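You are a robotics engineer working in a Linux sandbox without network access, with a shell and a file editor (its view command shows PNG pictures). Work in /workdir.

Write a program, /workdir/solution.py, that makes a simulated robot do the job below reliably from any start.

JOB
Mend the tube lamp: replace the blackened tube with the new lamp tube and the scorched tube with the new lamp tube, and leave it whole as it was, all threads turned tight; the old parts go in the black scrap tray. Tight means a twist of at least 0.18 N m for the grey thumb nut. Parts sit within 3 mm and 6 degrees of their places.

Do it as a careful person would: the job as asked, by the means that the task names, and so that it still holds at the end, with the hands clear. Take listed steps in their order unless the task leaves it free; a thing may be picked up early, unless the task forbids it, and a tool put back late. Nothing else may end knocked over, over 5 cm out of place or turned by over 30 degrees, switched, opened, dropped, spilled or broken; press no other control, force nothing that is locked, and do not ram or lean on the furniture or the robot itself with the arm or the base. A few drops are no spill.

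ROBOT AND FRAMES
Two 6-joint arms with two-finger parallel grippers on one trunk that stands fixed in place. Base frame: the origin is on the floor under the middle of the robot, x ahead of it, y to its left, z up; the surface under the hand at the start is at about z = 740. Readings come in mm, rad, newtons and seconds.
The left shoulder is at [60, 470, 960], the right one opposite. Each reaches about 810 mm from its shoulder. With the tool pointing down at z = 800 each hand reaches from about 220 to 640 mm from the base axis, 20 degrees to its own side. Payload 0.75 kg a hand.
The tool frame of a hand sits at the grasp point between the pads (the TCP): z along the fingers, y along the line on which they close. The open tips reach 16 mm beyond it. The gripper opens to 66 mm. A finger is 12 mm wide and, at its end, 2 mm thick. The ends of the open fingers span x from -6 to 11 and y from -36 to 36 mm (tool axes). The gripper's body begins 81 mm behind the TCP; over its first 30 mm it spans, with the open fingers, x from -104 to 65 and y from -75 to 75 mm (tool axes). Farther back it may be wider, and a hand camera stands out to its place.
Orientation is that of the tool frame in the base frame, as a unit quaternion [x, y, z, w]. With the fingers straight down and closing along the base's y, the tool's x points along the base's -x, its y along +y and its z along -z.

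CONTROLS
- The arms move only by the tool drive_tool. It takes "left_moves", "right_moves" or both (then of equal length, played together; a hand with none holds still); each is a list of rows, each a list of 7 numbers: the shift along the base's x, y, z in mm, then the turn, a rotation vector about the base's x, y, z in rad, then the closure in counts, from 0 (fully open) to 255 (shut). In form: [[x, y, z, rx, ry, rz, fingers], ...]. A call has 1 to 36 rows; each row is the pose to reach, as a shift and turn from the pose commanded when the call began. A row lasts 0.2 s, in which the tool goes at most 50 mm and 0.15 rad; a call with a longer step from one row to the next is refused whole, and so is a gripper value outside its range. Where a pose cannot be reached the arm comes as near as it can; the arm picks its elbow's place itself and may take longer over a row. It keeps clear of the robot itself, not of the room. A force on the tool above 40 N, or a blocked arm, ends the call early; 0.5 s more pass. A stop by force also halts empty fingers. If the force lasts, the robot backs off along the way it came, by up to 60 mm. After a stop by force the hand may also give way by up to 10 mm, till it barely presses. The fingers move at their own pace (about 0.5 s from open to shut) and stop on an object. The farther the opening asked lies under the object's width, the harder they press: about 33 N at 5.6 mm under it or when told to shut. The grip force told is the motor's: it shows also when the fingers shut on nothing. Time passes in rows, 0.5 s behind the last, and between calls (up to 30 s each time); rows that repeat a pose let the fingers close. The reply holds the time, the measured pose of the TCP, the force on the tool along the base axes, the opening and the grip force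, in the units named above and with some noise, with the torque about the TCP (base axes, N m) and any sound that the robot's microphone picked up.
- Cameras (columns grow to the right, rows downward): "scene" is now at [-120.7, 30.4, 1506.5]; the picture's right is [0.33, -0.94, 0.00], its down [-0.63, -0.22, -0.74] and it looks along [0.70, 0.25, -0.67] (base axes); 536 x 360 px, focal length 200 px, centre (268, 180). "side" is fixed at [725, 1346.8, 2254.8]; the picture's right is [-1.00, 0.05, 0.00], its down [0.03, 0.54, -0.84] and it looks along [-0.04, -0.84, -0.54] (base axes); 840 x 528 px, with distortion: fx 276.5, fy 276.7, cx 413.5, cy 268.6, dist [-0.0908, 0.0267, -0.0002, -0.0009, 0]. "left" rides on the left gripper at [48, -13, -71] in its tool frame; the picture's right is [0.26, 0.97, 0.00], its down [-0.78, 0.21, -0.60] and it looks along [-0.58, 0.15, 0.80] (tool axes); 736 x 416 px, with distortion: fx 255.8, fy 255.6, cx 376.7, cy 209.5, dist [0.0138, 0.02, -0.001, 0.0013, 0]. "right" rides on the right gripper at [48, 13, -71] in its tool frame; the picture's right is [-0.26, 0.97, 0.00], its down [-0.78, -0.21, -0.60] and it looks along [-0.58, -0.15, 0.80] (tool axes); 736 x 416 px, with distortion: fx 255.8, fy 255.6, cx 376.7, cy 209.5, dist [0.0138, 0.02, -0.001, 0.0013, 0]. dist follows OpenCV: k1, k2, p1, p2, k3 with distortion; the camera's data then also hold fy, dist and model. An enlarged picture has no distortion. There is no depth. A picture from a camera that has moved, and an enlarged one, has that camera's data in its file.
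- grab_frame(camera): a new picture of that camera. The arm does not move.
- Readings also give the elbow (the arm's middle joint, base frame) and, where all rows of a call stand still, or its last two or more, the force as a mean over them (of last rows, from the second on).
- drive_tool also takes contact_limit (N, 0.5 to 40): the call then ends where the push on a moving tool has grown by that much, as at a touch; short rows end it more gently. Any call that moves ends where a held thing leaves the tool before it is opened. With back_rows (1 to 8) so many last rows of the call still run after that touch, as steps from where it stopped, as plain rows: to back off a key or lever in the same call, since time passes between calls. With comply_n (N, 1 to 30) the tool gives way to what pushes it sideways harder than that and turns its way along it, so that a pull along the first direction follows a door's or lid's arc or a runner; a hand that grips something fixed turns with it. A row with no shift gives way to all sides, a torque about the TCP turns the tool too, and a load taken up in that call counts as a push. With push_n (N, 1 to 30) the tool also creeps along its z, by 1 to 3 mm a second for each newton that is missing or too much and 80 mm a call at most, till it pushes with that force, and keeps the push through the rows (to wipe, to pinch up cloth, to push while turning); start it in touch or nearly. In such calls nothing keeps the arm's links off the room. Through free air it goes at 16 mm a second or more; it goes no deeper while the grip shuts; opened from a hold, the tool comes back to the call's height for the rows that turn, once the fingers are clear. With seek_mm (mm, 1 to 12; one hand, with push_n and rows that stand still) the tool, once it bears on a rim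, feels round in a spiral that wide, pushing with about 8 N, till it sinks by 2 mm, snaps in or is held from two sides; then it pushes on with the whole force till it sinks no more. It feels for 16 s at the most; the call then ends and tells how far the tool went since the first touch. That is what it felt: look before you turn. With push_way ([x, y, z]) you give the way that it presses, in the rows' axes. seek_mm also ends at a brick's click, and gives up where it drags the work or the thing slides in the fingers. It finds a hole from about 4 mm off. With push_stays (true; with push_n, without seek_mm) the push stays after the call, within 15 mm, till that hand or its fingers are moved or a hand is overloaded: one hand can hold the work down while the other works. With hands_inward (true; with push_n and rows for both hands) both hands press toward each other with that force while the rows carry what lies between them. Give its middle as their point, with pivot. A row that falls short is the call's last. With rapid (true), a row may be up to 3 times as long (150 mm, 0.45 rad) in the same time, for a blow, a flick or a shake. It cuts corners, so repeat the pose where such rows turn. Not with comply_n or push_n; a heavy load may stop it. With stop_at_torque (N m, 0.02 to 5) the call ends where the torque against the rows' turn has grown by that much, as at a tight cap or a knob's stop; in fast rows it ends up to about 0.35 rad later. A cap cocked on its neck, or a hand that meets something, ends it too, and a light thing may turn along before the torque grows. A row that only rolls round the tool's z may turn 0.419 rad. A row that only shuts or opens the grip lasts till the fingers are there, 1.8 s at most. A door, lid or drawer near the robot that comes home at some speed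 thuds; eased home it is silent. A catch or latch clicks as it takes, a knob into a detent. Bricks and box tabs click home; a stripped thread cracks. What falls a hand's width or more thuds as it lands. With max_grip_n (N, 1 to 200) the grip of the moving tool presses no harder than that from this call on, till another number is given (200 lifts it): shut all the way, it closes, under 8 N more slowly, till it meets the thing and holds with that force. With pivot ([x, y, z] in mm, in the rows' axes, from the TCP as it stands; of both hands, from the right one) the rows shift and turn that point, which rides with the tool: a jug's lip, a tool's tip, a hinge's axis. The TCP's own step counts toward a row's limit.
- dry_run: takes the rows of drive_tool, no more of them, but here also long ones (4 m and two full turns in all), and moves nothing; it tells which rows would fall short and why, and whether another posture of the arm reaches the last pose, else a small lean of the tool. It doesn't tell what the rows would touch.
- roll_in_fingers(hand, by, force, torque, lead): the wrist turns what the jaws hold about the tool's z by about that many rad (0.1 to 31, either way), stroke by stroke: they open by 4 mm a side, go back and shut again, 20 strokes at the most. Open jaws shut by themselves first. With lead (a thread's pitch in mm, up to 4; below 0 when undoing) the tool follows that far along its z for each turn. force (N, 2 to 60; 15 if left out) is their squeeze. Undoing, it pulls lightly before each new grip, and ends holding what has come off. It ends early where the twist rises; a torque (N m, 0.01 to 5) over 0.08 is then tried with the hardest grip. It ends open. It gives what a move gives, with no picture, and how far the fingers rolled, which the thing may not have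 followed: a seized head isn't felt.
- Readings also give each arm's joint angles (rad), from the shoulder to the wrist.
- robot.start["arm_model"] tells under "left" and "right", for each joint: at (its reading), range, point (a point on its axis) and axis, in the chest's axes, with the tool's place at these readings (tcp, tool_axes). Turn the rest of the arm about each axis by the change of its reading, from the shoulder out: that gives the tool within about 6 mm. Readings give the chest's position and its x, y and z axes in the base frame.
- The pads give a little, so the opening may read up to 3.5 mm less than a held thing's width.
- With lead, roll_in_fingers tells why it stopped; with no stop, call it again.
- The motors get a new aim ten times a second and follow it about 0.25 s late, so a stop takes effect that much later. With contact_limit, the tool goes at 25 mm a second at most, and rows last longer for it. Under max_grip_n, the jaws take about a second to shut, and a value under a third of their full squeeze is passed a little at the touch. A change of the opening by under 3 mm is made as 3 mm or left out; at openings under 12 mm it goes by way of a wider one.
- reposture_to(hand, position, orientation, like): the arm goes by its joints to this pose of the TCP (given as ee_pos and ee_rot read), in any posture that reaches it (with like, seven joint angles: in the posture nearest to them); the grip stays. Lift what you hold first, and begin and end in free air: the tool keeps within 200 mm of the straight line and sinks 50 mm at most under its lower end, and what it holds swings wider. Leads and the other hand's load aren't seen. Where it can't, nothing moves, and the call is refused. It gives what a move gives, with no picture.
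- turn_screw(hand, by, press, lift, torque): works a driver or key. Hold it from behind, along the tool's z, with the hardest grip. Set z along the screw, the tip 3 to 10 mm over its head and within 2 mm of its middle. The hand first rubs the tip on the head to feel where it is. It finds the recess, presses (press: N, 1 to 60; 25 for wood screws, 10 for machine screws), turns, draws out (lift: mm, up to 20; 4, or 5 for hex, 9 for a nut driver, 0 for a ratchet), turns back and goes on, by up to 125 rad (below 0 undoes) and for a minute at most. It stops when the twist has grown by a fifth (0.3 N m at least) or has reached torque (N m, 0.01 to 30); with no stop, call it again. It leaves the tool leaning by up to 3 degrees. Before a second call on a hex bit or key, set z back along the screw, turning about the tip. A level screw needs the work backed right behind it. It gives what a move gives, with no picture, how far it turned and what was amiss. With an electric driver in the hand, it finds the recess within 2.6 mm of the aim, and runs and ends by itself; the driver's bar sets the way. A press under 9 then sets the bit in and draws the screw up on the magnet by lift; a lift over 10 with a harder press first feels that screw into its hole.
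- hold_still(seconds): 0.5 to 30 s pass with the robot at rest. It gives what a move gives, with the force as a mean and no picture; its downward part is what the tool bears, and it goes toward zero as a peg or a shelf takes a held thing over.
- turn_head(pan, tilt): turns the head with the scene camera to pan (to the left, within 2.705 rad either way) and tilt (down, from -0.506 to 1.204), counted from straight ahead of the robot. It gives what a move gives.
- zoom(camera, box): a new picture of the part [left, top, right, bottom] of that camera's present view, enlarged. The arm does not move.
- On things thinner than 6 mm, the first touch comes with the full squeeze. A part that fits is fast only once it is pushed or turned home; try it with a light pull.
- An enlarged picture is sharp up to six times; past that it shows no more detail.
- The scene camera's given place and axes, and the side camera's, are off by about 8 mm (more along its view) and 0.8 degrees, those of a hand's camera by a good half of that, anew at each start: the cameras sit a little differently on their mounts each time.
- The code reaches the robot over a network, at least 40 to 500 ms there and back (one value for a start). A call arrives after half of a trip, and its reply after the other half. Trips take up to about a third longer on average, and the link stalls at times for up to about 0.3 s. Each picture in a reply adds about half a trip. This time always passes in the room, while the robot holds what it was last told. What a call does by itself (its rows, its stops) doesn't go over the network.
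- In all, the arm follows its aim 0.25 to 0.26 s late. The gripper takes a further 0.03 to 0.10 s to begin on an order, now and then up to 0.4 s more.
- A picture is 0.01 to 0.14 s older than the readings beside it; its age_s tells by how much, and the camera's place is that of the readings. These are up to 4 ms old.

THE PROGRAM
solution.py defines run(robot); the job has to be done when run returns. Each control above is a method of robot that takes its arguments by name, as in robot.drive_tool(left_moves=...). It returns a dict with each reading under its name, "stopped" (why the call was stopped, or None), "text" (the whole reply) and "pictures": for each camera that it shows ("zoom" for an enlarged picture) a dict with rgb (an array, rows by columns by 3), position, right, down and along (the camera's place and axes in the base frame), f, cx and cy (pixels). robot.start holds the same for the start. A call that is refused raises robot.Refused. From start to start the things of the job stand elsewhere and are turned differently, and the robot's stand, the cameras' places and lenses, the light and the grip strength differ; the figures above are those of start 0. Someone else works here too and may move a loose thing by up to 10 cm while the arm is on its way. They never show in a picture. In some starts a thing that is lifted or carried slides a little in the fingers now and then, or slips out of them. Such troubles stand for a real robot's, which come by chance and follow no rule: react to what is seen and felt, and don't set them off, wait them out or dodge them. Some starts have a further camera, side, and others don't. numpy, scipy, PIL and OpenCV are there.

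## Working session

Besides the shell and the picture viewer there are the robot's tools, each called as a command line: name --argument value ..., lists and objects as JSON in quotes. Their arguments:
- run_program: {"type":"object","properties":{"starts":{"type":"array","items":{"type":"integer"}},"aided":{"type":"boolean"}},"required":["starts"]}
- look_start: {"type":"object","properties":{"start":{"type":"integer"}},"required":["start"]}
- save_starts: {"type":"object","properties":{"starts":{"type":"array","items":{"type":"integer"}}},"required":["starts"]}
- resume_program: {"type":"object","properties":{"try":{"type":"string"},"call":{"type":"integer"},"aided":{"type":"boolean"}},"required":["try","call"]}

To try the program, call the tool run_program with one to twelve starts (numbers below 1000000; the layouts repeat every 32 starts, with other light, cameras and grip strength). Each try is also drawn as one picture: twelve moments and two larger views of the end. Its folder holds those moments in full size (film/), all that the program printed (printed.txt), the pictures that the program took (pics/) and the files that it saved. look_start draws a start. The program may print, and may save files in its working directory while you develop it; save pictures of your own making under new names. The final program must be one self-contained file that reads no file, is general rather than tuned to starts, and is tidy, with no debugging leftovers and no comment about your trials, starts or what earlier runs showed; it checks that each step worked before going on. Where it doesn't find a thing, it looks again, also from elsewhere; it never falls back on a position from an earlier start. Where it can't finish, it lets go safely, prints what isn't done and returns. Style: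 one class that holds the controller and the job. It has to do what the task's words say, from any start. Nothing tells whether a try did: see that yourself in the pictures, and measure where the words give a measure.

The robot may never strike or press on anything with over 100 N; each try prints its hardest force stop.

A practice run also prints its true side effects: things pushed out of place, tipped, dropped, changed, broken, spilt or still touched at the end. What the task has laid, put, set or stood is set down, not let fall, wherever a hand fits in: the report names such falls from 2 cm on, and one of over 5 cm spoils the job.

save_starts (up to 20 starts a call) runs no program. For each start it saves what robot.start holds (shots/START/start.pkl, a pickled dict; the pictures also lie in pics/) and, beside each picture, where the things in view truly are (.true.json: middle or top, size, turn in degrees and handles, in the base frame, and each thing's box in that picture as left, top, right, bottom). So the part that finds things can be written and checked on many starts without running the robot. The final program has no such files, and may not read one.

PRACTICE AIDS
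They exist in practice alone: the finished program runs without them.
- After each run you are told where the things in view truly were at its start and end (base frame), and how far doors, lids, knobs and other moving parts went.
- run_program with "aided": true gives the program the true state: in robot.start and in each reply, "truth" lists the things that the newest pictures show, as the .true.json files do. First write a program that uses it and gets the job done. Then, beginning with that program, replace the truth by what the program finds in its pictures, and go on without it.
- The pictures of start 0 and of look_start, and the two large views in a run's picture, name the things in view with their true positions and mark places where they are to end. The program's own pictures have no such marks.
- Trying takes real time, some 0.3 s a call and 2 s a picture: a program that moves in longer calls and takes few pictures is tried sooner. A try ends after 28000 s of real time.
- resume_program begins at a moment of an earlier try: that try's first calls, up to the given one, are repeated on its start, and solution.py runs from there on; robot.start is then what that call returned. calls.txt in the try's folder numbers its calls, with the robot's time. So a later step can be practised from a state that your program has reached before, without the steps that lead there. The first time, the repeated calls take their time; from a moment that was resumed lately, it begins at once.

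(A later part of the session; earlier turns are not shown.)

```bash
cd /workdir && sed -n 1,345p src/g_job.py
```

```text
    # ---- the lamp as a whole

    def drag_lamp(self, goal):
        """Slide the closed lamp over the table by its handle, which takes most of its weight."""
        lamp = self.lamp
        arm, grip = self.choose_grip(self.hood, resting(lamp), goal)
        self.close_in(arm, lamp, grip, 40)
        self.hood.pose = lamp.pose
        self.grasp(arm, self.hood)
        target = shift(z=lamp.pose[2, 3] - goal[2, 3]) @ goal @ inverse(arm.held)
        try:
            self.move(arm, shift(z=4) @ self.tool(arm), speed=15, free=False, force=7 * Z)
            self.show(arm, "unloaded", lamp.pose @ inverse(arm.held))  #D
            extra = np.zeros(6)
            for _ in range(3):
                aim = shift(*extra[:2], 4) @ about(target[:3, 3], rotation(extra[5] * Z)) @ target
                self.move(arm, aim, speed=35, spin=0.15, free=False, force=7 * Z)
                rest = difference(target, self.tool(arm))
                self.show(arm, f"dragged {np.degrees(rest[5]):.1f}", target)  #D
                if norm(rest[:2]) < 5 and abs(rest[5]) < 0.04:
                    break
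                extra += np.clip(0.7 * rest, -np.array([10, 10, 0, 0, 0, 0.03]), [10, 10, 0, 0, 0, 0.03])
            self.move(arm, shift(z=target[2, 3] - 1 - self.tool(arm)[2, 3]) @ self.tool(arm), speed=15, free=False)
        finally:
            lamp.pose = self.tool(arm) @ arm.held
        self.let_go(arm, 26)
        self.move(arm, shift(z=60) @ self.tool(arm), speed=60)
        if not self.refine(arm, lamp, 40, (10, 10, 2.5, 0.5, 0.5, 6)):
            self.find(arm, lamp)
        self.park(arm)

    def make_plate(self, name, shape, box, grip_level, **handling):
        return make_thing(name, shape, box, self.lamp.pose, squeeze=200, mounted=True, slip=(5, 0.7, 3, 1.5, 3, 1),
                          grips=[pinch(grip_level * Z, heading, lean) for heading in (0, 180) for lean in LEANS],
                          tilts=TILTS, shuns=(self.stock, self.scrap), **handling)

    def arrange_bench(self):
        """Bring the lamp to where the arms can work on it, if it isn't there, and choose places for its plates."""
        self.hood = self.make_plate("hood", hood_model(), HOOD_BOX, 119, width=17.5, floors=(0, -88.5), way=HOOD_WAY,
                                    bare=open_lamp(reflector=True), covered=closed_lamp())
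        self.reflector = self.make_plate("reflector", reflector_model(), REFLECTOR_BOX, 88.5, width=7.2,
                                         floors=(0, 30, -37.5, -57), way=REFLECTOR_WAY,
                                         bare=open_lamp(range(4)), covered=self.hood.bare)
        self.home = self.lamp.pose
        for stay in (50, 150, 250, 1e4):
            plan = self.plan_bench(stay)
            print("plan", None if plan.lamp is None else difference(plan.lamp, resting(self.lamp)), plan.hood[:2, 3], plan.gap, plan.spare)  #D
            if plan.lamp is None:
                break
            self.attempt(self.drag_lamp, plan.lamp)
        self.hood.place = plan.hood
        self.reflector.place = self.reflector_place()

    def put_lamp_home(self):
        for _ in range(3):
            off = difference(self.home @ shift(y=33), resting(self.lamp) @ shift(y=33))
            if norm(off[:2]) < 20 and abs(off[5]) < 0.14:
                break
            self.attempt(self.drag_lamp, self.home)

    def hold_lamp(self, socket, brace):
        """Press the lamp onto the table with the right hand, and brace it by so many N toward its rear."""
        arm, lamp = self.right, self.lamp
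        self.hover(arm, lamp, inverse(lamp.pose) @ self.aimed(arm, apply(lamp.pose, [70, 50, 95]), 230), 44)
        grip = self.holder_grip(socket, brace)
        if grip is None:
            return self.park(arm)
        self.travel(arm, shift(z=45) @ lamp.pose @ grip)
        self.refine(arm, lamp, 12, (3, 3, 2, 0.4, 0.4, 1))
        self.grip(arm, 0, 200)
        self.move(arm, shift(z=8) @ lamp.pose @ grip, speed=50)
        self.settle(arm, shift(z=8) @ lamp.pose @ grip, 1.2)
        self.move(arm, shift(z=-3) @ lamp.pose @ grip, speed=20, free=False)
        self.press(arm, -23 * Z)
        self.press(arm, -23 * Z + brace * lamp.pose[:3, 1])
        self.show(arm, "holding", lamp.pose @ shift(*grip[:3, 3]))  #D
        if norm(difference(self.tool(arm), lamp.pose @ grip)[:3]) > 14:
            raise InterruptedError("the right hand slid off the lamp")

    def hold_harder(self):
        """Have the right hand, if it is on the lamp, bear down and brace it against a push as hard as it safely can."""
        arm, ahead = self.right, self.lamp.pose[:3, 1]
        if arm.give.any():
            down = 23 + np.clip(33 - norm(self.reading["right_wrist_force"]), 0, 9)
            brace = min(10, 5800 / (waist_lever(arm, self.tool(arm), ahead) + 1))
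            self.move(arm, self.tool(arm), free=False, force=-down * Z - brace * ahead)
            self.show(arm, f"harder {down:.0f} {brace:.0f}", self.lamp.pose)  #D

    def release_lamp(self):
        """Take the left hand out of the way, and then the right one off the lamp."""
        self.park(self.left)
        self.relax(self.right)
        self.move(self.right, shift(z=30) @ self.tool(self.right), speed=60)

    # ---- nuts

    def make_nut(self, side):
        """The nut on one side of the lamp, with the arm that turns it: the left one unless the right reaches better."""
        left, right = np.minimum(self.nut_margins(self.lamp.pose, side), 0.2)
        return make_thing("nut", nut_model(), NUT_BOX, self.lamp.pose, width=NUT_WIDTH, squeeze=25, mounted=True,
                          slip=(2, 1, 2, 1, 1, 0.1), floors=(0, FLANGE + 3), swing=0, side=side, height=0.0,
                          arm=self.right if right > left + 0.01 else self.left)

    def stud(self, arm, side):
        return facing(arm, self.lamp.pose @ shift(side * STUD_X, 0, FLANGE))

    def plan_strokes(self, nut):
        """The headings between which the wrist can turn on a nut's stud."""
        arm, headings = nut.arm, np.arange(-178, 179, 2.0)
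        poses = np.array([self.stud(arm, nut.side) @ turn(Z, heading) @ NUT_GRIP for heading in headings])
        first, *_, last = headings[abs(solve(arm, poses)[:, 5] - arm.offsets[5]) < JOINT_HIGH[5] - 0.04]
        return Record(arm=arm, side=nut.side, first=first, last=last, span=(last - first) / 360, grip=NUT_GRIP)

    def on_stud(self, plan, heading, height):
        return self.stud(plan.arm, plan.side) @ shift(z=height) @ turn(Z, heading) @ plan.grip

    def from_stud(self, plan, heading):
        """Where the nut in the fingers is from the stud's foot."""
        return (self.tool(plan.arm) - self.on_stud(plan, heading, 0))[:3, 3]

    def stroke(self, plan, start, end, height, rise=0.0):
        """Joint angles that carry the fingers round the stud."""
        count = int(abs(end - start) / 22) + 3
        shares = np.cumsum(np.minimum(np.minimum(np.arange(1, count + 1), np.arange(count, 0, -1)), 2.5))
        return [solve(plan.arm, self.on_stud(plan, start + s * (end - start), height + s * rise)) - plan.arm.offsets
                for s in shares / shares[-1]]

    def check_nut(self, nut):
        """Raise InterruptedError unless the fingers have closed on the nut."""
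        arm = nut.arm
        if abs(self.width(arm) - nut.width) > 3.5:
            nut.pose, nut.mounted = self.stud(arm, nut.side), nut.height < 4 or self.width(arm) > 8
            raise InterruptedError("the fingers missed the nut")

    def nut_comes_off(self, nut, plan, heading):
        """Pull on the nut, farther if in doubt, and take it off its stud unless the lamp's side comes up with it."""
        arm, lamp, stud = plan.arm, self.lamp, [plan.side * STUD_X, 0, FLANGE]
        height = self.from_stud(plan, heading)[2]
        for lift in (8, 16):
            self.move(arm, self.on_stud(plan, heading, height + lift), speed=30, free=False)
            view, rise = self.look(arm), self.from_stud(plan, heading)[2] - height
            hanging = about(-plan.side * 132 * X, rotation(-plan.side * rise / 254 * Y))
            fit = best_of(locate(view, lamp.shape, resting(lamp) @ tilt, (4, 4, 5, 1.5, 2, 1.5), 15)
                          for tilt in (shift(), hanging))
            gap = rise - (apply(fit.pose, stud) - apply(lamp.pose, stud))[2]
            self.show(arm, f"pulled: gap {gap:.1f} rise {rise:.1f} share {fit.share:.2f} {fit.support:.0f} {fit.spread[2]:.1f}", self.stud(arm, plan.side))  #D
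            if abs(gap - rise / 2) > 1.6:
                break
        nut.mounted = gap < max(rise / 2, 2)
        if nut.mounted:
            self.move(arm, self.on_stud(plan, heading, height), speed=30, free=False)
        else:
            arm.thing, arm.held = nut, inverse(plan.grip)
            self.move(arm, self.on_stud(plan, heading, 30), speed=40)
            self.play(arm, self.stroke(plan, heading, 0, 30), rapid=True)
        return not nut.mounted

    def undo_nut(self, nut):
        """Turn a nut off its stud; it ends in the fingers."""
        plan = self.plan_strokes(nut)
        arm, lamp = plan.arm, self.lamp
        self.close_in(arm, lamp, inverse(lamp.pose) @ self.on_stud(plan, 0, nut.height + 1), 44)
        self.play(arm, self.stroke(plan, 0, plan.first, nut.height + 1), rapid=True)
        while nut.height < 11:
            self.refine(arm, lamp, 12, (2, 2, 1, 0.3, 0.3, 1))
            self.settle(arm, self.on_stud(plan, plan.first, nut.height), 1.2)
            self.play(arm, 0.0, self.stroke(plan, plan.first, plan.last, nut.height, plan.span),
                      rapid=True, max_grip_n=25)
            self.show(arm, f"undone {nut.height + plan.span:.2f}", self.stud(arm, nut.side))  #D
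            self.check_nut(nut)
            nut.height += plan.span
            if nut.height > 4 and self.nut_comes_off(nut, plan, plan.last):
                return
            self.play(arm, 44.0, self.stroke(plan, plan.last, plan.first, nut.height), rapid=True)
        raise RuntimeError("a nut doesn't come off")

    def take_nut(self, nut):
        """Get a nut squarely into the fingers; one that can only be had at a slant is first moved to a better place."""
        arm = nut.arm
        for _ in range(3):
            if not arm.thing:
                nut.pose = facing(arm, nut.pose)
                self.hover(arm, nut, NUT_GRIP @ shift(z=-70), 44)
                nut.pose = facing(arm, nut.pose)
                self.pick(arm, nut, self.nut_grip(nut))
            if arm.held[2, 2] < -0.97:
                arm.held = shift(*arm.held[:3, 3]) @ turn(Y, 180)
                return
            self.put_down(arm, self.nut_place(arm))
        raise InterruptedError("the nut can't be taken squarely")

    def remove_nut(self, nut):
        if nut.mounted:
            self.undo_nut(nut)
        self.take_nut(nut)
        self.put_down(nut.arm, self.nut_place(nut.arm))
        self.set_loose(nut, True)
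        self.park(nut.arm)

    def find_stud(self, plan):
        """Set the nut down on the stud's end, each time at the likeliest spot left; tell whether it sinks over it."""
        arm, spots = plan.arm, lattice((-4, -4, 0), (4, 4, 0), 0.25)
        odds, drift, top = bell(spots, 1.3), ZERO, 10.4
        for _ in range(14 + 5 * self.tries):
            spot = spots[odds.argmax()]
            self.settle(arm, shift(*spot - drift) @ self.on_stud(plan, plan.last, top + 4), 0.5)
            self.show(arm, f"over stud {self.from_stud(plan, plan.last)} for {spot[:2]}", self.on_stud(plan, plan.last, 0))  #D
            self.move(arm, shift(*spot - drift) @ self.on_stud(plan, plan.last, 4.3), speed=12, free=False)
            landed = self.from_stud(plan, plan.last)
            self.show(arm, f"on stud {landed}", self.on_stud(plan, plan.last, 0))  #D
            if landed[2] < top - 2.5:
                return True
            top = max(top, landed[2])
            landed[2] = 0
            odds *= 1 - 0.95 * bell(spots - landed, 0.9)
            drift = drift + 0.4 * (landed - spot)
        return False

    def start_nut(self, nut):
        """Set a nut on its stud and turn it once; tell whether it holds."""
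        plan = self.plan_strokes(nut)
        arm, lamp = plan.arm, self.lamp
        self.take_nut(nut)
        self.hover(arm, lamp, inverse(lamp.pose) @ self.on_stud(plan, 0, 45))
        self.move(arm, self.on_stud(plan, 0, 18), speed=50)
        self.fix_held(arm)
        self.refine(arm, lamp, 12, (3, 3, 2, 0.4, 0.4, 1))
        self.play(arm, self.stroke(plan, 0, plan.last, 18), rapid=True)
        self.fix_held(arm)
        self.refine(arm, lamp, 12, (2, 2, 1, 0.3, 0.3, 1))
        plan.grip = shift(*-(NUT_GRIP @ arm.held)[:3, 3]) @ NUT_GRIP
        if not self.find_stud(plan):
            self.play(arm, self.on_stud(plan, plan.last, 30), self.stroke(plan, plan.last, 0, 30), rapid=True)
            return False
        self.play(arm, self.stroke(plan, plan.last, plan.first, 2.3, -plan.span), rapid=True)
        self.show(arm, "started", self.on_stud(plan, plan.first, 0))  #D
        if self.nut_comes_off(nut, plan, plan.first):
            return False
        nut.height = 5.5
        self.set_loose(nut, False)
        self.leave_nut(arm)
        return True

    def leave_nut(self, arm):
        self.let_go(arm, 20)
        self.move(arm, shift(z=45) @ self.tool(arm), speed=60, free=False)

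    def run_nut_down(self, nut):
        """Turn a nut down its stud with a light grip, which slips before the thread can suffer."""
        plan = self.plan_strokes(nut)
        arm, lamp, heading = plan.arm, self.lamp, 0
        self.close_in(arm, lamp, inverse(lamp.pose) @ self.on_stud(plan, 0, nut.height + 1), 44)
        for _ in range(int(nut.height / plan.span) + 1):
            self.play(arm, 44.0, self.stroke(plan, heading, plan.last, nut.height + 1), rapid=True)
            self.refine(arm, lamp, 12, (2, 2, 1, 0.3, 0.3, 1))
            self.settle(arm, self.on_stud(plan, plan.last, nut.height), 1.2)
            self.grip(arm, 0, 12)
            self.check_nut(nut)
            top, nut.height, heading = nut.height, max(nut.height - plan.span, 0), plan.first
            try:
                self.play(arm, self.stroke(plan, plan.last, plan.first, top, nut.height - top), rapid=True)
            except InterruptedError:
                break
            self.show(arm, f"done up {top - plan.span:.2f} twist {self.twist(arm):.2f}", self.stud(arm, nut.side))  #D
            if self.twist(arm) > 0.11:
                break
        self.leave_nut(arm)

    def tighten_nut(self, nut):
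        """Turn a nut on in small steps with the full grip; tell whether it has got tight.

        The wrist's friction blurs the twist, so only what holds over three steps in a row counts."""
        plan = self.plan_strokes(nut)
        arm, lamp = plan.arm, self.lamp
        self.close_in(arm, lamp, inverse(lamp.pose) @ self.on_stud(plan, 15, 0.5), 44)
        self.move(arm, self.on_stud(plan, 10, 0.5))
        idle, twists, reached = max(self.twist(arm), 0), [0, 0], 0
        self.grip(arm, 0, 200)
        self.check_nut(nut)
        for heading in range(8, -50, -2):
            self.move(arm, self.on_stud(plan, heading, 0.5), free=False)
            twists.append(self.twist(arm) - idle)
            reached = max(reached, min(twists[-3:]))
            self.show(arm, f"tighten {heading:.1f} twist {twists[-1]:.2f} idle {idle:.2f}", self.stud(arm, nut.side))  #D
            if reached >= FIRM:
                break
        if reached < 0.12 and self.nut_comes_off(nut, plan, heading):
            raise InterruptedError("the nut has come off its thread")
        self.leave_nut(arm)
        return reached >= TIGHT

    def refit_nut(self, nut):
        """A false start cocks the nut in the fingers, so it is then laid down and taken anew."""
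        for _ in range(2):
            if nut.mounted or self.start_nut(nut):
                break
            self.put_down(nut.arm, self.nut_place(nut.arm))
        else:
            raise InterruptedError("the nut doesn't take the thread")
        for _ in range(4):
            self.run_nut_down(nut)
            if self.tighten_nut(nut):
                return self.park(nut.arm)
        raise InterruptedError("the nut doesn't get tight")

    # ---- hood and reflector

    def remove_plate(self, plate):
        arm = self.holder_of(plate)
        place = resting(self.hood) @ shift(z=52) if plate.place is None else plate.place
        if not arm:
            arm, grip = self.choose_grip(plate, resting(self.lamp if plate.mounted else plate), place)
            if plate.mounted:
                self.close_in(arm, self.lamp, grip, plate.width + 22)
                plate.pose = self.lamp.pose
                self.grasp(arm, plate)
                plate.mounted, self.lamp.shape = False, plate.bare
                self.move(arm, shift(z=24) @ self.tool(arm), shift(z=60) @ self.tool(arm), speed=25, free=False)
                self.fix_held(arm)
            else:
                self.pick(arm, plate, grip)
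        self.put_down(arm, place)
        self.set_loose(plate, True)
        self.park(arm)

    def plate_sits(self, arm, plate):
        """Take the hand up from a plate, and see on the way whether it lies level and all the way down."""
        lamp = shift(z=arm.rise) @ resting(self.lamp)
        for _ in range(3):
            self.move(arm, shift(z=23) @ self.tool(arm), speed=60)
            view = self.look(arm)
            part = self.askew(view, plate, locate(view, plate.shape, lamp, (4, 4, 3, 1, 1.5, 1.5), 12), lamp)
            block(view, apply(part.pose, corners(*np.array(plate.box) + [[-1, -1, 25], [1, 1, -14]])))
            frame = locate(view, open_lamp(), lamp, (2, 2, 1, 0.3, 0.3, 1), 12)
            offset = about(-90 * Z, inverse(frame.pose) @ part.pose)
            offset = np.r_[offset[:3, 3], np.degrees(rotvec(offset))]
            print("   sits", offset[:3], offset[3:], frame.spread[:3], part.spread[:3], f"{frame.share:.2f} {frame.support:.0f} {part.share:.2f}")  #D
            self.tubes("sits", "lamp " + plate.name)  #D
            if part.share > 0.7 and (abs(offset) < 1.7 + 1.5 * (frame.spread + part.spread)).all():
                return True
        return False

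    def seat_plate(self, arm, plate, nudge):
        """Lead a plate along its way into the seat; tell whether it went all the way down."""
```

```bash
cd /workdir && sed -n 346,700p src/g_job.py
```

```text
        self.fix_held(arm)
        seat = levelled(self.lamp.pose, FLANGE * Z) @ shift(*nudge)
        goals = [seat @ pose @ inverse(arm.held) for pose, _, _ in plate.way]
        self.move(arm, goals[0], speed=25, free=False)
        self.settle(arm, goals[0], 0.7)
        self.show(arm, f"lead {about(-90 * Z, inverse(seat) @ self.tool(arm) @ arm.held)[:3, 3]}", seat)  #D
        for goal, (_, push, slack) in list(zip(goals, plate.way))[1:]:
            self.move(arm, goal, speed=12, spin=0.1, free=False, force=seat[:3, :3] @ push)
            o = about(-90 * Z, inverse(seat) @ self.tool(arm) @ arm.held); self.show(arm, f"way {o[:3, 3]} {np.degrees(rotvec(o))} short {self.tool(arm)[2, 3] - goal[2, 3]:.1f}", seat)  #D
            if self.tool(arm)[2, 3] > goal[2, 3] + slack:
                self.move(arm, shift(z=5) @ goals[0], speed=25, free=False)
                return False
        return True

    def refit_plate(self, plate):
        """Put a plate back. It hides the lamp from the hand, so the lamp is looked at beforehand."""
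        lamp = self.lamp
        if self.holder_of(plate) or norm((plate.pose - lamp.pose)[:2, 3]) < 130:
            self.remove_plate(plate)
        arm, grip = self.choose_grip(plate, resting(plate), resting(lamp))
        self.hover(arm, lamp, shift(z=45) @ grip, plate.width + 22)
        rise = arm.rise
        self.pick(arm, plate, grip)
        self.travel(arm, lamp.pose @ shift(z=55) @ inverse(arm.held))
        if not any(self.seat_plate(arm, plate, nudge) for nudge in 1.4 * NUDGES):
            raise InterruptedError(f"the {plate.name} doesn't go down")
        self.let_go(arm)
        plate.level, arm.rise = TABLE, rise
        self.set_loose(plate, False)
        if not self.plate_sits(arm, plate):
            raise InterruptedError(f"the {plate.name} doesn't sit in its place")
        plate.mounted, lamp.shape = True, plate.covered
        self.park(arm)

    # ---- tubes

    def make_tube(self, name, pose):
        return make_thing(name, tube_model(), TUBE_BOX, pose, width=BASE_WIDTH, squeeze=200, slip=(0.7, 4, 4, 4, 1, 1),
                          floors=(14, 80), swing=180, tilts=[-10 * X, 10 * X], droop=shift())

    def spent_sockets(self):
        """The sockets of the blackened and of the scorched tube, told by the colour of the glass near the base."""
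        arm, lamp, colours = self.left, self.lamp, {}
        for x in (-40, 40, 0):
            self.hover(arm, lamp, pinch([x, 30, 170], 90, 15), OPEN)
            view = self.look(arm)
            for k, socket in enumerate(SOCKETS):
                points = [[s * 7.2, y, 4] for s in SIDES for y in range(-53, -29, 3)]
                colours.setdefault(k, []).extend(sample(view, apply(lamp.pose @ socket, points)))
            if min(map(len, colours.values())) > 10:
                shades = np.array([np.percentile(colours[k], 35, axis=0) for k in range(4)])
                order = np.argsort(shades.mean(1))
                print("shades", shades.ravel())  #D
                if shades[order[1]].mean() < 0.8 * shades[order[2]].mean():
                    self.park(arm)
                    return sorted(order[:2], key=lambda k: tint(shades[k]).sum())
        raise RuntimeError("the spent tubes can't be told from the sound ones")

    def sight_tube(self, socket):
        """Look afresh at the tube in the left hand, whose plug may be hidden, and at the lamp, which it may drag."""
        arm = self.left
        arm.thing.shape = tube_model(with_plug=False)
        self.fix_held(arm)
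        arm.thing.shape = tube_model()
        dragged = levelled(self.tool(arm) @ arm.held, ZERO) @ inverse(SOCKETS[socket])
        self.refine(arm, self.lamp, 15, (4, 4, 2, 0.5, 0.5, 1.5), dragged)

    def tube_offset(self, socket, point=ZERO):
        """Where a point of the tube in the left hand is now seen from its seat."""
        self.sight_tube(socket)
        return apply(inverse(self.lamp.pose @ SOCKETS[socket]) @ self.tool(self.left) @ self.left.held, point) - point

    def at_socket(self, socket, *offset):
        return self.lamp.pose @ SOCKETS[socket] @ shift(*offset) @ inverse(self.left.held)

    def draw_out(self, tube, force=ZERO):
        """Take the tube in the left hand from its socket out of the lamp, once it is seen to have come free."""
        arm, ahead, socket = self.left, self.lamp.pose[:3, 1], tube.socket
        tube.socket, tube.mounted = None, True
        for limit in (-4, -12):
            depth = (self.tool(arm) - self.at_socket(socket, 0, -18, 0))[:3, 3] @ ahead
            self.move(arm, shift(*-depth * ahead) @ self.tool(arm), speed=10 + 20 * self.tries, free=False, force=force)
            offset = self.tube_offset(socket)
            self.show(arm, f"pulled {offset}", self.lamp.pose)  #D
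            self.tubes("pulled")  #D
            if offset[1] > limit:
                raise InterruptedError(f"the {tube.name} is still in its socket")
            if offset[1] < -15:
                break
        tube.socket, tube.mounted, tube.level = socket, False, TABLE + 21
        self.move(arm, self.at_socket(socket, 0, -18, 0), speed=15, free=False)
        self.settle(arm, self.at_socket(socket, 0, -18, 0), 1.5)
        tube.socket = None
        self.move(arm, self.at_socket(socket, 0, -18, 30), self.at_socket(socket, 0, -18, 70), speed=40)

    def pull_tube(self, tube, socket):
        arm, lamp = self.left, self.lamp
        self.hold_lamp(socket, 4)
        self.close_in(arm, lamp, SOCKETS[socket] @ BASE_GRIP, 44)
        self.filled.discard(socket)
        lamp.shape = open_lamp(self.filled)
        tube.pose = lamp.pose @ SOCKETS[socket] @ tube.droop
        self.grasp(arm, tube)
        tube.socket = socket
        self.draw_out(tube, -4 * Z)
        self.release_lamp()

    def hand_over(self, tube):
        """The right hand takes the tube by its glass, from the side away from the left hand."""
        giver, taker = self.left, self.right
        self.travel(taker, HANDOVER @ GLASS_GRIP @ shift(z=-150))
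        self.grip(taker, 56)
        self.travel(giver, HANDOVER @ inverse(giver.held))
        self.fix_held(giver)
        tube.pose = self.tool(giver) @ giver.held
        for back, reach in ((90, 70), (35, 25)):
            self.move(taker, tube.pose @ GLASS_GRIP @ shift(z=-back), speed=60)
            view = self.look(taker)
            fit = locate(view, tube.shape, tube.pose, np.array((10, 10, 10, 3, 3, 3)) * back / 90, reach)
            self.debug("offered", view, tube.shape, fit, tube.pose)  #D
            if fit.share < 0.5:
                raise InterruptedError(f"the right hand doesn't see the {tube.name}")
            tube.pose = fit.pose
        self.move(taker, tube.pose @ GLASS_GRIP, speed=30)
        self.settle(taker, tube.pose @ GLASS_GRIP, 1.2)
        self.show(taker, "at glass", tube.pose @ GLASS_GRIP)  #D
        if abs(self.grip(taker, 0, 15) - GLASS_WIDTH) > 3.5:
            self.grip(taker, 56)
            self.move(taker, self.tool(taker) @ shift(z=-100), speed=60)
            raise InterruptedError(f"the right hand missed the {tube.name}")
        taker.thing, giver.thing, tube.width = tube, None, self.width(taker)
        taker.held = between_pads(inverse(self.tool(taker)) @ tube.pose @ turn(Y, 180))
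        self.grip(giver, 50)
        self.move(giver, self.tool(giver) @ shift(z=-70), speed=60)
        self.park(giver)

    def retrieve_tube(self, tube):
        """Pick up an old tube that has come to lie somewhere, with the hand that reaches it better."""
        tube.width = BASE_WIDTH
        self.find(min(self.arms, key=lambda arm: norm(tube.pose[:3, 3] - arm.shoulder)), tube)
        options = [(self.right, pinch([0, -12, -7], heading, lean)) for lean in (0, 25) for heading in (90, -90)]
        arm, grip = max(options + [(self.left, BASE_GRIP)],
                        key=lambda option: min(self.lifted_margin(option[0], resting(tube) @ option[1]), 0.1))
        self.park(self.arms[arm is self.left])
        self.pick(arm, tube, grip)

    def discard_tube(self, tube, socket, lane):
        if tube.mounted:
            self.pull_tube(tube, socket)
        if not self.holder_of(tube):
            self.retrieve_tube(tube)
        if self.left.thing:
            self.hand_over(tube)
        arm, tray = self.right, self.scrap
        self.fix_held(arm)
        self.find(arm, tray)
        lies = [tray.pose @ shift(24 * lane, 0, 14) @ turn(Z, yaw) @ shift(y=63) for yaw in (0, 180)]
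        self.put_down(arm, max(lies, key=lambda lie: self.margin(arm, lie @ inverse(arm.held))), 9)
        self.set_loose(tube, True)
        self.find(arm, tray)
        ends = apply(inverse(tray.pose) @ tube.pose, [[0, -140, 0], [0, 13, 0]])
        print("   in the tray", ends.ravel())  #D
        if (abs(ends) > [46, 100, 27]).any():
            raise InterruptedError(f"the {tube.name} doesn't lie in the scrap tray")
        self.park(arm)

    def push_tube_home(self, socket):
        """Push the tube, more briskly each time, till it is heard to snap in or withstands a light pull."""
        arm, start, fast = self.left, self.lamp.pose, False
        for beyond in (0, 4, 7, 10, 12, 14, 17, 20):
            ahead = self.lamp.pose[:3, 1]
            if beyond == 4:
                self.hold_harder()
            if beyond:
                self.move(arm, self.at_socket(socket, 0, -8, 0), speed=10, free=False)
                fast = self.tube_offset(socket)[1] > -3.5
            force = min(10 + beyond / 5, 5500 / (waist_lever(arm, self.tool(arm), ahead) + 1))
            self.shove(arm, self.at_socket(socket, 0, -1, 0), (beyond + 1) * ahead, force * ahead - 2 * Z)
            self.sight_tube(socket)
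            self.show(arm, f"push {beyond} {(inverse(self.lamp.pose @ SOCKETS[socket]) @ self.tool(arm) @ arm.held)[:3, 3]}", self.lamp.pose)  #D
            self.show(self.right, "      holder", self.lamp.pose)  #D
            if fast or "snap" in self.replies:
                return
            if abs(difference(self.lamp.pose, start)[5]) > 0.1:
                break
        raise InterruptedError("the new tube doesn't latch")

    def tube_droops(self, socket):
        """A tube that hasn't latched creeps out of its socket and droops."""
        view = self.look(self.left)
        seat = locate(view, self.lamp.shape, self.lamp.pose, (4, 4, 2, 0.5, 0.5, 1.5), 15).pose @ SOCKETS[socket]
        shape = tube_model(with_plug=False)
        fit = best_of(locate(view, shape, pose, (1, 2, 0.7, 1.5, 0.5, 1), 8) for pose in (seat, seat @ DROOP))
        offset = inverse(seat) @ fit.pose
        print("   seated?", offset[:3, 3], np.degrees(rotvec(offset)), round(fit.score))  #D
        return fit.score > 10 and offset[1, 3] < -2.5 and rotvec(offset)[0] > 0.035

    def enter_socket(self, tube, socket):
        """Lead the plug into its socket, which leaves it little play in height; the aim learns from each miss."""
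        arm, aim, plug = self.left, ZERO, 13 * Y
        self.hover(arm, self.lamp, SOCKETS[socket] @ shift(0, -18, 70) @ inverse(arm.held))
        self.move(arm, self.at_socket(socket, 0, -18, 32), speed=50)
        self.sight_tube(socket)
        self.settle(arm, self.at_socket(socket, 0, -18, 30), 1.2)
        tube.socket = socket
        self.move(arm, self.at_socket(socket, 0, -18, 1), speed=25)
        self.sight_tube(socket)
        for x, z, _ in np.tile(NUDGES * [1.5, 0.8, 0], (2, 1)):
            target = np.array([x, 0, z + 0.3])
            self.move(arm, self.at_socket(socket, *target + aim - 21 * Y), speed=20, free=False)
            for y, gain in ((-14, 0.8), (-6, 0.4)):
                self.move(arm, self.at_socket(socket, *target + aim + y * Y), speed=10, free=False)
                offset = self.tube_offset(socket, plug)
                self.show(arm, f"entering {offset} aim {aim}", self.lamp.pose)  #D
                aim = np.clip(aim - gain * (offset - target) * [1, 0, 1], -4, 4)
            if offset[1] > -9:
                self.move(arm, self.at_socket(socket, 0, -1, 0), speed=10, free=False, force=5 * self.lamp.pose[:3, 1])
                if self.tube_offset(socket)[1] > -5:
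                    return
        raise InterruptedError("the new tube doesn't enter its socket")

    def fit_tube(self, tube, socket):
        arm, lamp = self.left, self.lamp
        if not tube.mounted:
            if not arm.thing:
                self.pick(arm, tube, BASE_GRIP)
                self.move(arm, within_reach(arm, shift(z=100) @ self.tool(arm)))
            self.hold_lamp(socket, -4)
            self.replies = ""
            self.enter_socket(tube, socket)
            self.push_tube_home(socket)
            tube.mounted, tube.socket = True, None
            self.let_go(arm, 13)
            self.move(arm, shift(z=25) @ self.tool(arm), speed=50)
            self.tubes("let go")  #D
        else:
            self.hover(arm, lamp, shift(z=25) @ SOCKETS[socket] @ BASE_GRIP, 44)
        droops = self.tube_droops(socket)
        self.set_loose(tube, False)
        self.move(arm, shift(z=35) @ self.tool(arm), speed=50)
        self.release_lamp()
        if droops:
            tube.droop = DROOP
            self.pull_tube(tube, socket)
            raise InterruptedError("the new tube didn't stay in")
        self.filled.add(socket)
        lamp.shape = open_lamp(self.filled)

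    # ---- the job

    def holder_of(self, thing):
        return next((arm for arm in self.arms if arm.thing is thing), None)

    def set_loose(self, thing, loose):
        """Note whether a thing lies about on the table."""
        self.loose = [other for other in self.loose if other is not thing] + [thing] * loose

    def withdraw(self, arm):
        """Take a hand off the work; it keeps what it carries."""
        if arm.thing and arm.thing.socket is not None:
            self.draw_out(arm.thing)
        elif not arm.thing or arm.thing.mounted:
            self.let_go(arm, 13 if self.reading[arm.name + "_finger_force"] > 3 and self.width(arm) > 4 else 0)
        here = self.tool(arm)
        self.move(arm, within_reach(arm, shift(z=max(900 - here[2, 3], 5)) @ here), speed=50, free=False)
        if not arm.thing or not hasattr(arm.thing, "grips"):
            self.park(arm)

    def stand_back(self):
        """Withdraw both hands; the right one goes first if the left can't."""
        try:
            self.withdraw(self.left)
        except InterruptedError:
            self.withdraw(self.right)
            self.withdraw(self.left)
        else:
            self.withdraw(self.right)

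    def attempt(self, step, *arguments):
        """Do a step; after a mishap, stand back and try again."""
        for count in range(6):
            self.tries = count
            try:
                if count:
                    self.stand_back()
                return step(*arguments)
            except InterruptedError as mishap:
                print("Trying again:", mishap)
        raise RuntimeError("a step failed six times")

    def open_up(self):
        self.nuts = [self.make_nut(side) for side in SIDES]
        for nut in self.nuts:
            self.attempt(self.remove_nut, nut)
        self.checkpoint("nuts")  #D
        for plate in (self.hood, self.reflector):
            self.attempt(self.remove_plate, plate)

    def change_tubes(self):
        spares = [self.make_tube("new tube", self.stock.pose @ slot) for slot in SLOTS]
        self.loose += spares
        sockets = self.attempt(self.spent_sockets)
        for name, socket, spare, lane in zip(("blackened tube", "scorched tube"), sockets, spares, SIDES):
            old = self.make_tube(name, self.lamp.pose @ SOCKETS[socket])
            old.mounted = True
            self.attempt(self.discard_tube, old, socket, lane)
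            self.attempt(self.fit_tube, spare, socket)
            self.checkpoint(name[:5])  #D
        for arm in self.arms:
            self.park(arm)

    def close_up(self):
        for plate in (self.reflector, self.hood):
            self.attempt(self.refit_plate, plate)
            self.checkpoint(plate.name)  #D
        for nut in self.nuts:
            self.attempt(self.refit_nut, nut)

    def give_up(self):
        """Lay down what the hands carry and take them clear."""
        for step in (self.stand_back, *[partial(self.lay_aside, arm) for arm in self.arms]):
            try:
                step()
            except TROUBLES as trouble:
                print("While letting go:", trouble)

    def lay_aside(self, arm):
        if arm.thing:
            self.put_down(arm, self.bare_place(arm))
        self.park(arm)

    def mend(self):
        steps = [(self.survey, "find the lamp"), (self.map_table, "find the trays"), (self.arrange_bench, "make room"),
                 (self.open_up, "open the lamp"), (self.change_tubes, "change the tubes"),
                 (self.close_up, "close the lamp"), (self.put_lamp_home, "put the lamp back in its place")]
        for k, (step, _) in enumerate(steps):
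            try:
                step()
                self.checkpoint(step.__name__)  #D
            except TROUBLES as trouble:
                traceback.print_exc(file=sys.stdout)  #D
                print(f"Stopped because {trouble}. Not done: {'; '.join(words for _, words in steps[k:])}.")
                return self.give_up()
        print("The lamp is mended.")
```

```bash
cd /workdir && cat src/f_plan.py
```

```text
    # ---- planning

    def room(self, *things):
        """The distance of each of the map's cells from the trays, the loose things and the given ones."""
        covered = [footprint(thing.pose, thing.box) for thing in (self.stock, self.scrap, *self.loose, *things)]
        return depths(~np.any(covered, 0))

    def from_lamp(self):
        return depths(~footprint(self.lamp.pose, LAMP_BOX))

    def hand_is_clear(self, poses, *obstacles):
        """For a stack of poses, whether the hand's body keeps off the lamp, the clutter and any (map, height) given."""
        body = hand_points(poses)[:, HAND_POINTS[:, 2] < -50]
        clear = np.ones(len(poses), bool)
        for distances, height in ((self.from_lamp(), 124), (self.from_clutter, 250), *obstacles):
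            clear &= ((map_values(distances, body) > 12) | (body[..., 2] > TABLE + height)).all(1)
        return clear

    def holder_margin(self, lamps):
        """The right arm's margin for pressing on the middle of the lamp's rear housing."""
        place = facing(self.right, lamps @ shift(0, 125, FLANGE))
        return np.max([self.lifted_margin(self.right, place @ pinch([0, 0, 0], 0, lean), 30) for lean in (35, 50)], 0)

    def holder_grip(self, socket, brace):
        """How the right hand best presses on the lamp, in line with a socket and clear of the left hand there."""
        arm, lamp, grips, worth = self.right, resting(self.lamp), [], []
        in_line = SOCKETS[socket][0, 3]
        places = [shift(x, y - brace, FLANGE) for x in np.linspace(in_line + 20, 115, 11) for y in (114, 128)]
        places += [shift(124, y, 88) for y in (-45, 45)]
        tilts = list(product(range(-20, 41, 20), (20, 30, 38, 44, 50, 58), (0, 45, -45, 90, -90, 145, -145)))
        for swing, lean, roll in tilts:
            tilt = hand([0, 0, 0], swing, lean) @ turn(Z, roll)
            tips = apply(tilt, TIPS)
            grips += list(facing(arm, lamp @ places) @ shift(*-tips[tips[:, 2].argmin()]) @ tilt)
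            worth += [(in_line - place[0, 3]) / 2 - abs(place[1, 3] - 100) / 20
                      - abs(swing) / 8 - ((lean - 30) / 8) ** 2 - abs(roll) / 50 for place in places]
        grips, worth = np.array(grips), worth + np.random.default_rng(self.tries).normal(0, 2 * self.tries, len(worth))
        worth -= 40 * np.maximum(abs(solve(arm, grips)[:, 5]) - 2.55, 0)
        clear = self.hand_is_clear(grips, (self.room(), 80), (-self.from_edge, 45))
        margins = self.lifted_margin(arm, grips, 30)
        usable = np.flatnonzero(clear & (margins > 0))
        busy = [lamp @ SOCKETS[socket] @ shift(0, y, z) @ BASE_GRIP
                for y, z in ((2, 0), (-18, 0), (-18, 35), (0, 35), (-30, 70), (-30, 120))]
        if len(usable):
            gaps = hand_gaps(grips[usable], busy)
            best = (worth[usable] + 2 * np.minimum(gaps, 27) + 400 * np.minimum(margins[usable], 0.08)).argmax()
            g = inverse(lamp) @ grips[usable[best]]; print("holder", socket, apply(g, [5, 0, 16])[:2].round(), tilts[usable[best] // len(places)], gaps[best].round(), margins[usable[best]].round(2))  #D
            if gaps[best] > 18:
                return inverse(lamp) @ grips[usable[best]]
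        return None

    def nut_margins(self, lamps, side):
        return np.array([self.lifted_margin(arm, facing(arm, lamps @ shift(side * STUD_X, 0, FLANGE)) @ NUT_GRIP, 30)
                         for arm in self.arms])

    def working_margin(self, lamps):
        """How well the arms reach all that they have to do on the lamp, for a stack of its poses."""
        margins = [self.lifted_margin(self.left, lamps @ socket @ shift(y=y) @ BASE_GRIP, 40)
                   for socket in SOCKETS[::3] for y in (4, -18)]
        margins += [self.nut_margins(lamps, side).max(0) for side in SIDES]
        return np.min([*margins, self.holder_margin(lamps)], 0)

    def choose_grip(self, thing, *poses):
        """The arm and the grip that suit a thing best in all of these poses."""
        def worth(option):
            arm, grip = option
            return min(*self.lifted_margin(arm, np.array(poses) @ grip), 0.2) - 0.3 * (1 + grip[2, 2]) - 0.01 * arm.sign
        arm, grip = max(((arm, grip) for arm in self.arms for grip in thing.grips), key=worth)
        if self.margin(arm, np.array(poses) @ grip).min() < 0:
            raise RuntimeError(f"the {thing.name} is out of reach")
        return arm, grip

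    def plate_margins(self, plate, poses):
        """The margins for holding the hood or the reflector, by arm and grip."""
        return np.array([self.lifted_margin(arm, poses @ grip, 70) for arm in self.arms for grip in plate.grips])

    def plate_places(self, plate, room, overhang):
        """The poses in which a plate can lie on the table, and how clear of other things each is."""
        roomy = (np.minimum(room, self.from_clutter) > 80) & (self.from_edge > 50)
        points = MAP_POINTS[::2, ::2][roomy[::2, ::2]]
        places = arrange(points[points[:, 0] < 720] - plate.box[0][2] * Z, np.arange(-180, 180, 10))
        clear = np.min([least(self.from_clutter, places, plate.box) - 10, least(room, places, plate.box),
                        least(self.from_edge, places, plate.box) + overhang], 0)
        return places[clear > 5], clear[clear > 5]

    def way_is_clear(self, plate, start, end):
        """Whether a plate can be carried from one pose to the other without coming near the clutter."""
        arm, grip = self.choose_grip(plate, start, end)
        path = self.route(arm, solve(arm, start @ grip) - arm.offsets, end @ grip, 200, 1)
        poses = np.array([forward(arm, q + arm.offsets) for q in path]) @ inverse(grip)
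        return least(self.from_clutter, poses, plate.box).min() > 15

    def lamp_can_slide(self, goal, room):
        """Whether the lamp gets to a pose without coming nearer to anything than it is now, or than is safe."""
        here = resting(self.lamp)
        steps = np.linspace(0, difference(goal, here), 9)
        poses = np.array([shift(*step[:3]) @ here @ rotation(step[3:]) for step in steps])
        gaps = least(np.minimum(room, self.from_clutter), poses, LAMP_BOX)
        return gaps.min() >= min(gaps[0] - 2, 12)

    def plan_bench(self, stay):
        """Where the lamp is best worked on (None: where it is), and where its hood can wait meanwhile.

        stay is what it is worth, in mm of dragging, to leave the lamp where it stands."""
        here, room = resting(self.lamp), self.room()
        steps = np.array([[x, y, 0] for x in range(-150, 151, 10) for y in range(-300, 201, 10)])
        lamps = np.concatenate([[here], arrange(here[:3, 3] + steps, yaw_of(here) + np.arange(-70, 21, 10))])
        cost = np.linalg.norm(lamps[:, :2, 3] - here[:2, 3], axis=1)
        cost += 3 * np.degrees(np.arccos(np.clip(lamps[:, :2, 0] @ here[:2, 0], -1, 1)))
        cost += 1.2 * np.maximum(waist_lever(self.left, lamps, lamps[:, :3, 1]) - 250, 0)
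        spare = np.min([least(self.from_clutter, lamps, LAMP_BOX) - 10, least(self.from_edge, lamps, LAMP_BOX),
                        least(room, lamps, LAMP_BOX) - 35, 100 * self.working_margin(lamps) - 2], 0)
        spare[0] = min(least(room, lamps[:1], LAMP_BOX)[0] - 35, 100 * self.working_margin(here) - 2)
        cost[1:] += 12 * np.maximum(12 - spare[1:], 0)
        cost[0] += (150 - 40 * spare[0]) * (spare[0] < 0) - stay

        hoods, clear = self.plate_places(self.hood, room, 40)
        reaches = self.plate_margins(self.hood, hoods) > 0.08

        plans = []
        for k in np.argsort(cost)[:250]:
            if plans and cost[k] > min(plan.cost for plan in plans):
                break
            usable = np.flatnonzero(reaches[self.plate_margins(self.hood, lamps[k]) > (0.12 if k else 0.03)].any(0))
            if not len(usable) or not self.lamp_can_slide(lamps[k], room):
                continue
            from_lamp = depths(~footprint(lamps[k], LAMP_BOX)) - 6 * (k > 0)
            gap = np.minimum(clear[usable], least(from_lamp, hoods[usable], HOOD_BOX))
            extra = 8 * np.maximum(28 - gap, 0) + np.linalg.norm(hoods[usable, :2, 3] - lamps[k][:2, 3], axis=1) / 20
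            for j in shortlist(extra):
                if gap[j] > 5 and self.way_is_clear(self.hood, lamps[k], hoods[usable[j]]):
                    plans.append(Record(lamp=lamps[k] if k else None, hood=hoods[usable[j]], cost=cost[k] + extra[j]))
                    plans[-1].gap, plans[-1].spare = gap[j], spare[k]  #D
                    break
        if not plans:
            raise RuntimeError("there is no room for the hood")
        return min(plans, key=lambda plan: plan.cost)

    def reflector_place(self):
        """Where the reflector can wait: on the table if there is room, else on the hood."""
        plate, lamp = self.reflector, resting(self.lamp)
        places, clear = self.plate_places(plate, self.room(self.lamp, Record(pose=self.hood.place, box=HOOD_BOX)), 0)
        reached = (self.plate_margins(plate, places) > 0.08)[self.plate_margins(plate, lamp) > 0.03].any(0)
        places, clear = places[reached], clear[reached]
        for k in shortlist(8 * np.maximum(30 - clear, 0) + np.linalg.norm(places[:, :2, 3] - lamp[:2, 3], axis=1) / 20):
            if clear[k] > 10 and self.way_is_clear(plate, lamp, places[k]):
                print("reflector place", places[k][:2, 3], clear[k].round())  #D
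                return places[k]
        return None

    def nut_place(self, arm):
        """A bare spot near the arm's hand where a nut is out of the way and the hand has room round it."""
        plates = [Record(pose=plate.place, box=plate.box)
                  for plate in (self.hood, self.reflector) if plate.place is not None]
        from_tall = np.minimum(self.from_lamp(), self.from_clutter)[::2, ::2].ravel()
        from_low = np.minimum(self.room(*plates) - 10, self.from_edge)[::2, ::2].ravel()
        places = facing(arm, arrange(MAP_POINTS[::2, ::2].reshape(-1, 3), [0]))
        clear = np.min([from_tall - 110, from_low - 35, 50 * self.lifted_margin(arm, places @ NUT_GRIP, 80) - 5], 0)
        far = np.linalg.norm(places[:, :3, 3] - self.tool(arm)[:3, 3], axis=1)
        best = (np.minimum(clear, 15) + np.minimum(from_tall, 170) / 20 - far / 100).argmax()
        print("nut place", places[best][:2, 3], clear[best].round(), from_tall[best].round())  #D
        return places[best]

    def nut_grip(self, nut):
        """A grip on a loose nut, as upright as the things round it allow; another one at each try."""
        grips = np.array([pinch(3 * Z, heading, lean) for lean in (0, 20, -20, 35)
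                          for heading in sorted(range(-150, 151, 30), key=abs)])
        usable = grips[self.hand_is_clear(nut.pose @ grips) & (self.lifted_margin(nut.arm, nut.pose @ grips) > 0.03)]
        if not len(usable):
            raise InterruptedError("the hand can't get at the nut")
        return usable[self.tries % len(usable)]

    def bare_place(self, arm):
        """A spot of the table where the hand can leave whatever it carries."""
        thing = arm.thing
        room = np.min([self.room(self.lamp), self.from_edge, self.from_clutter - 40], 0)
        places = arrange(MAP_POINTS[::4, ::4].reshape(-1, 3) - thing.box[0][2] * Z, range(0, 360, 20))
        reach = 150 * self.lifted_margin(arm, places @ inverse(arm.held))
        return places[np.minimum(least(room, places, thing.box), reach).argmax()]
```

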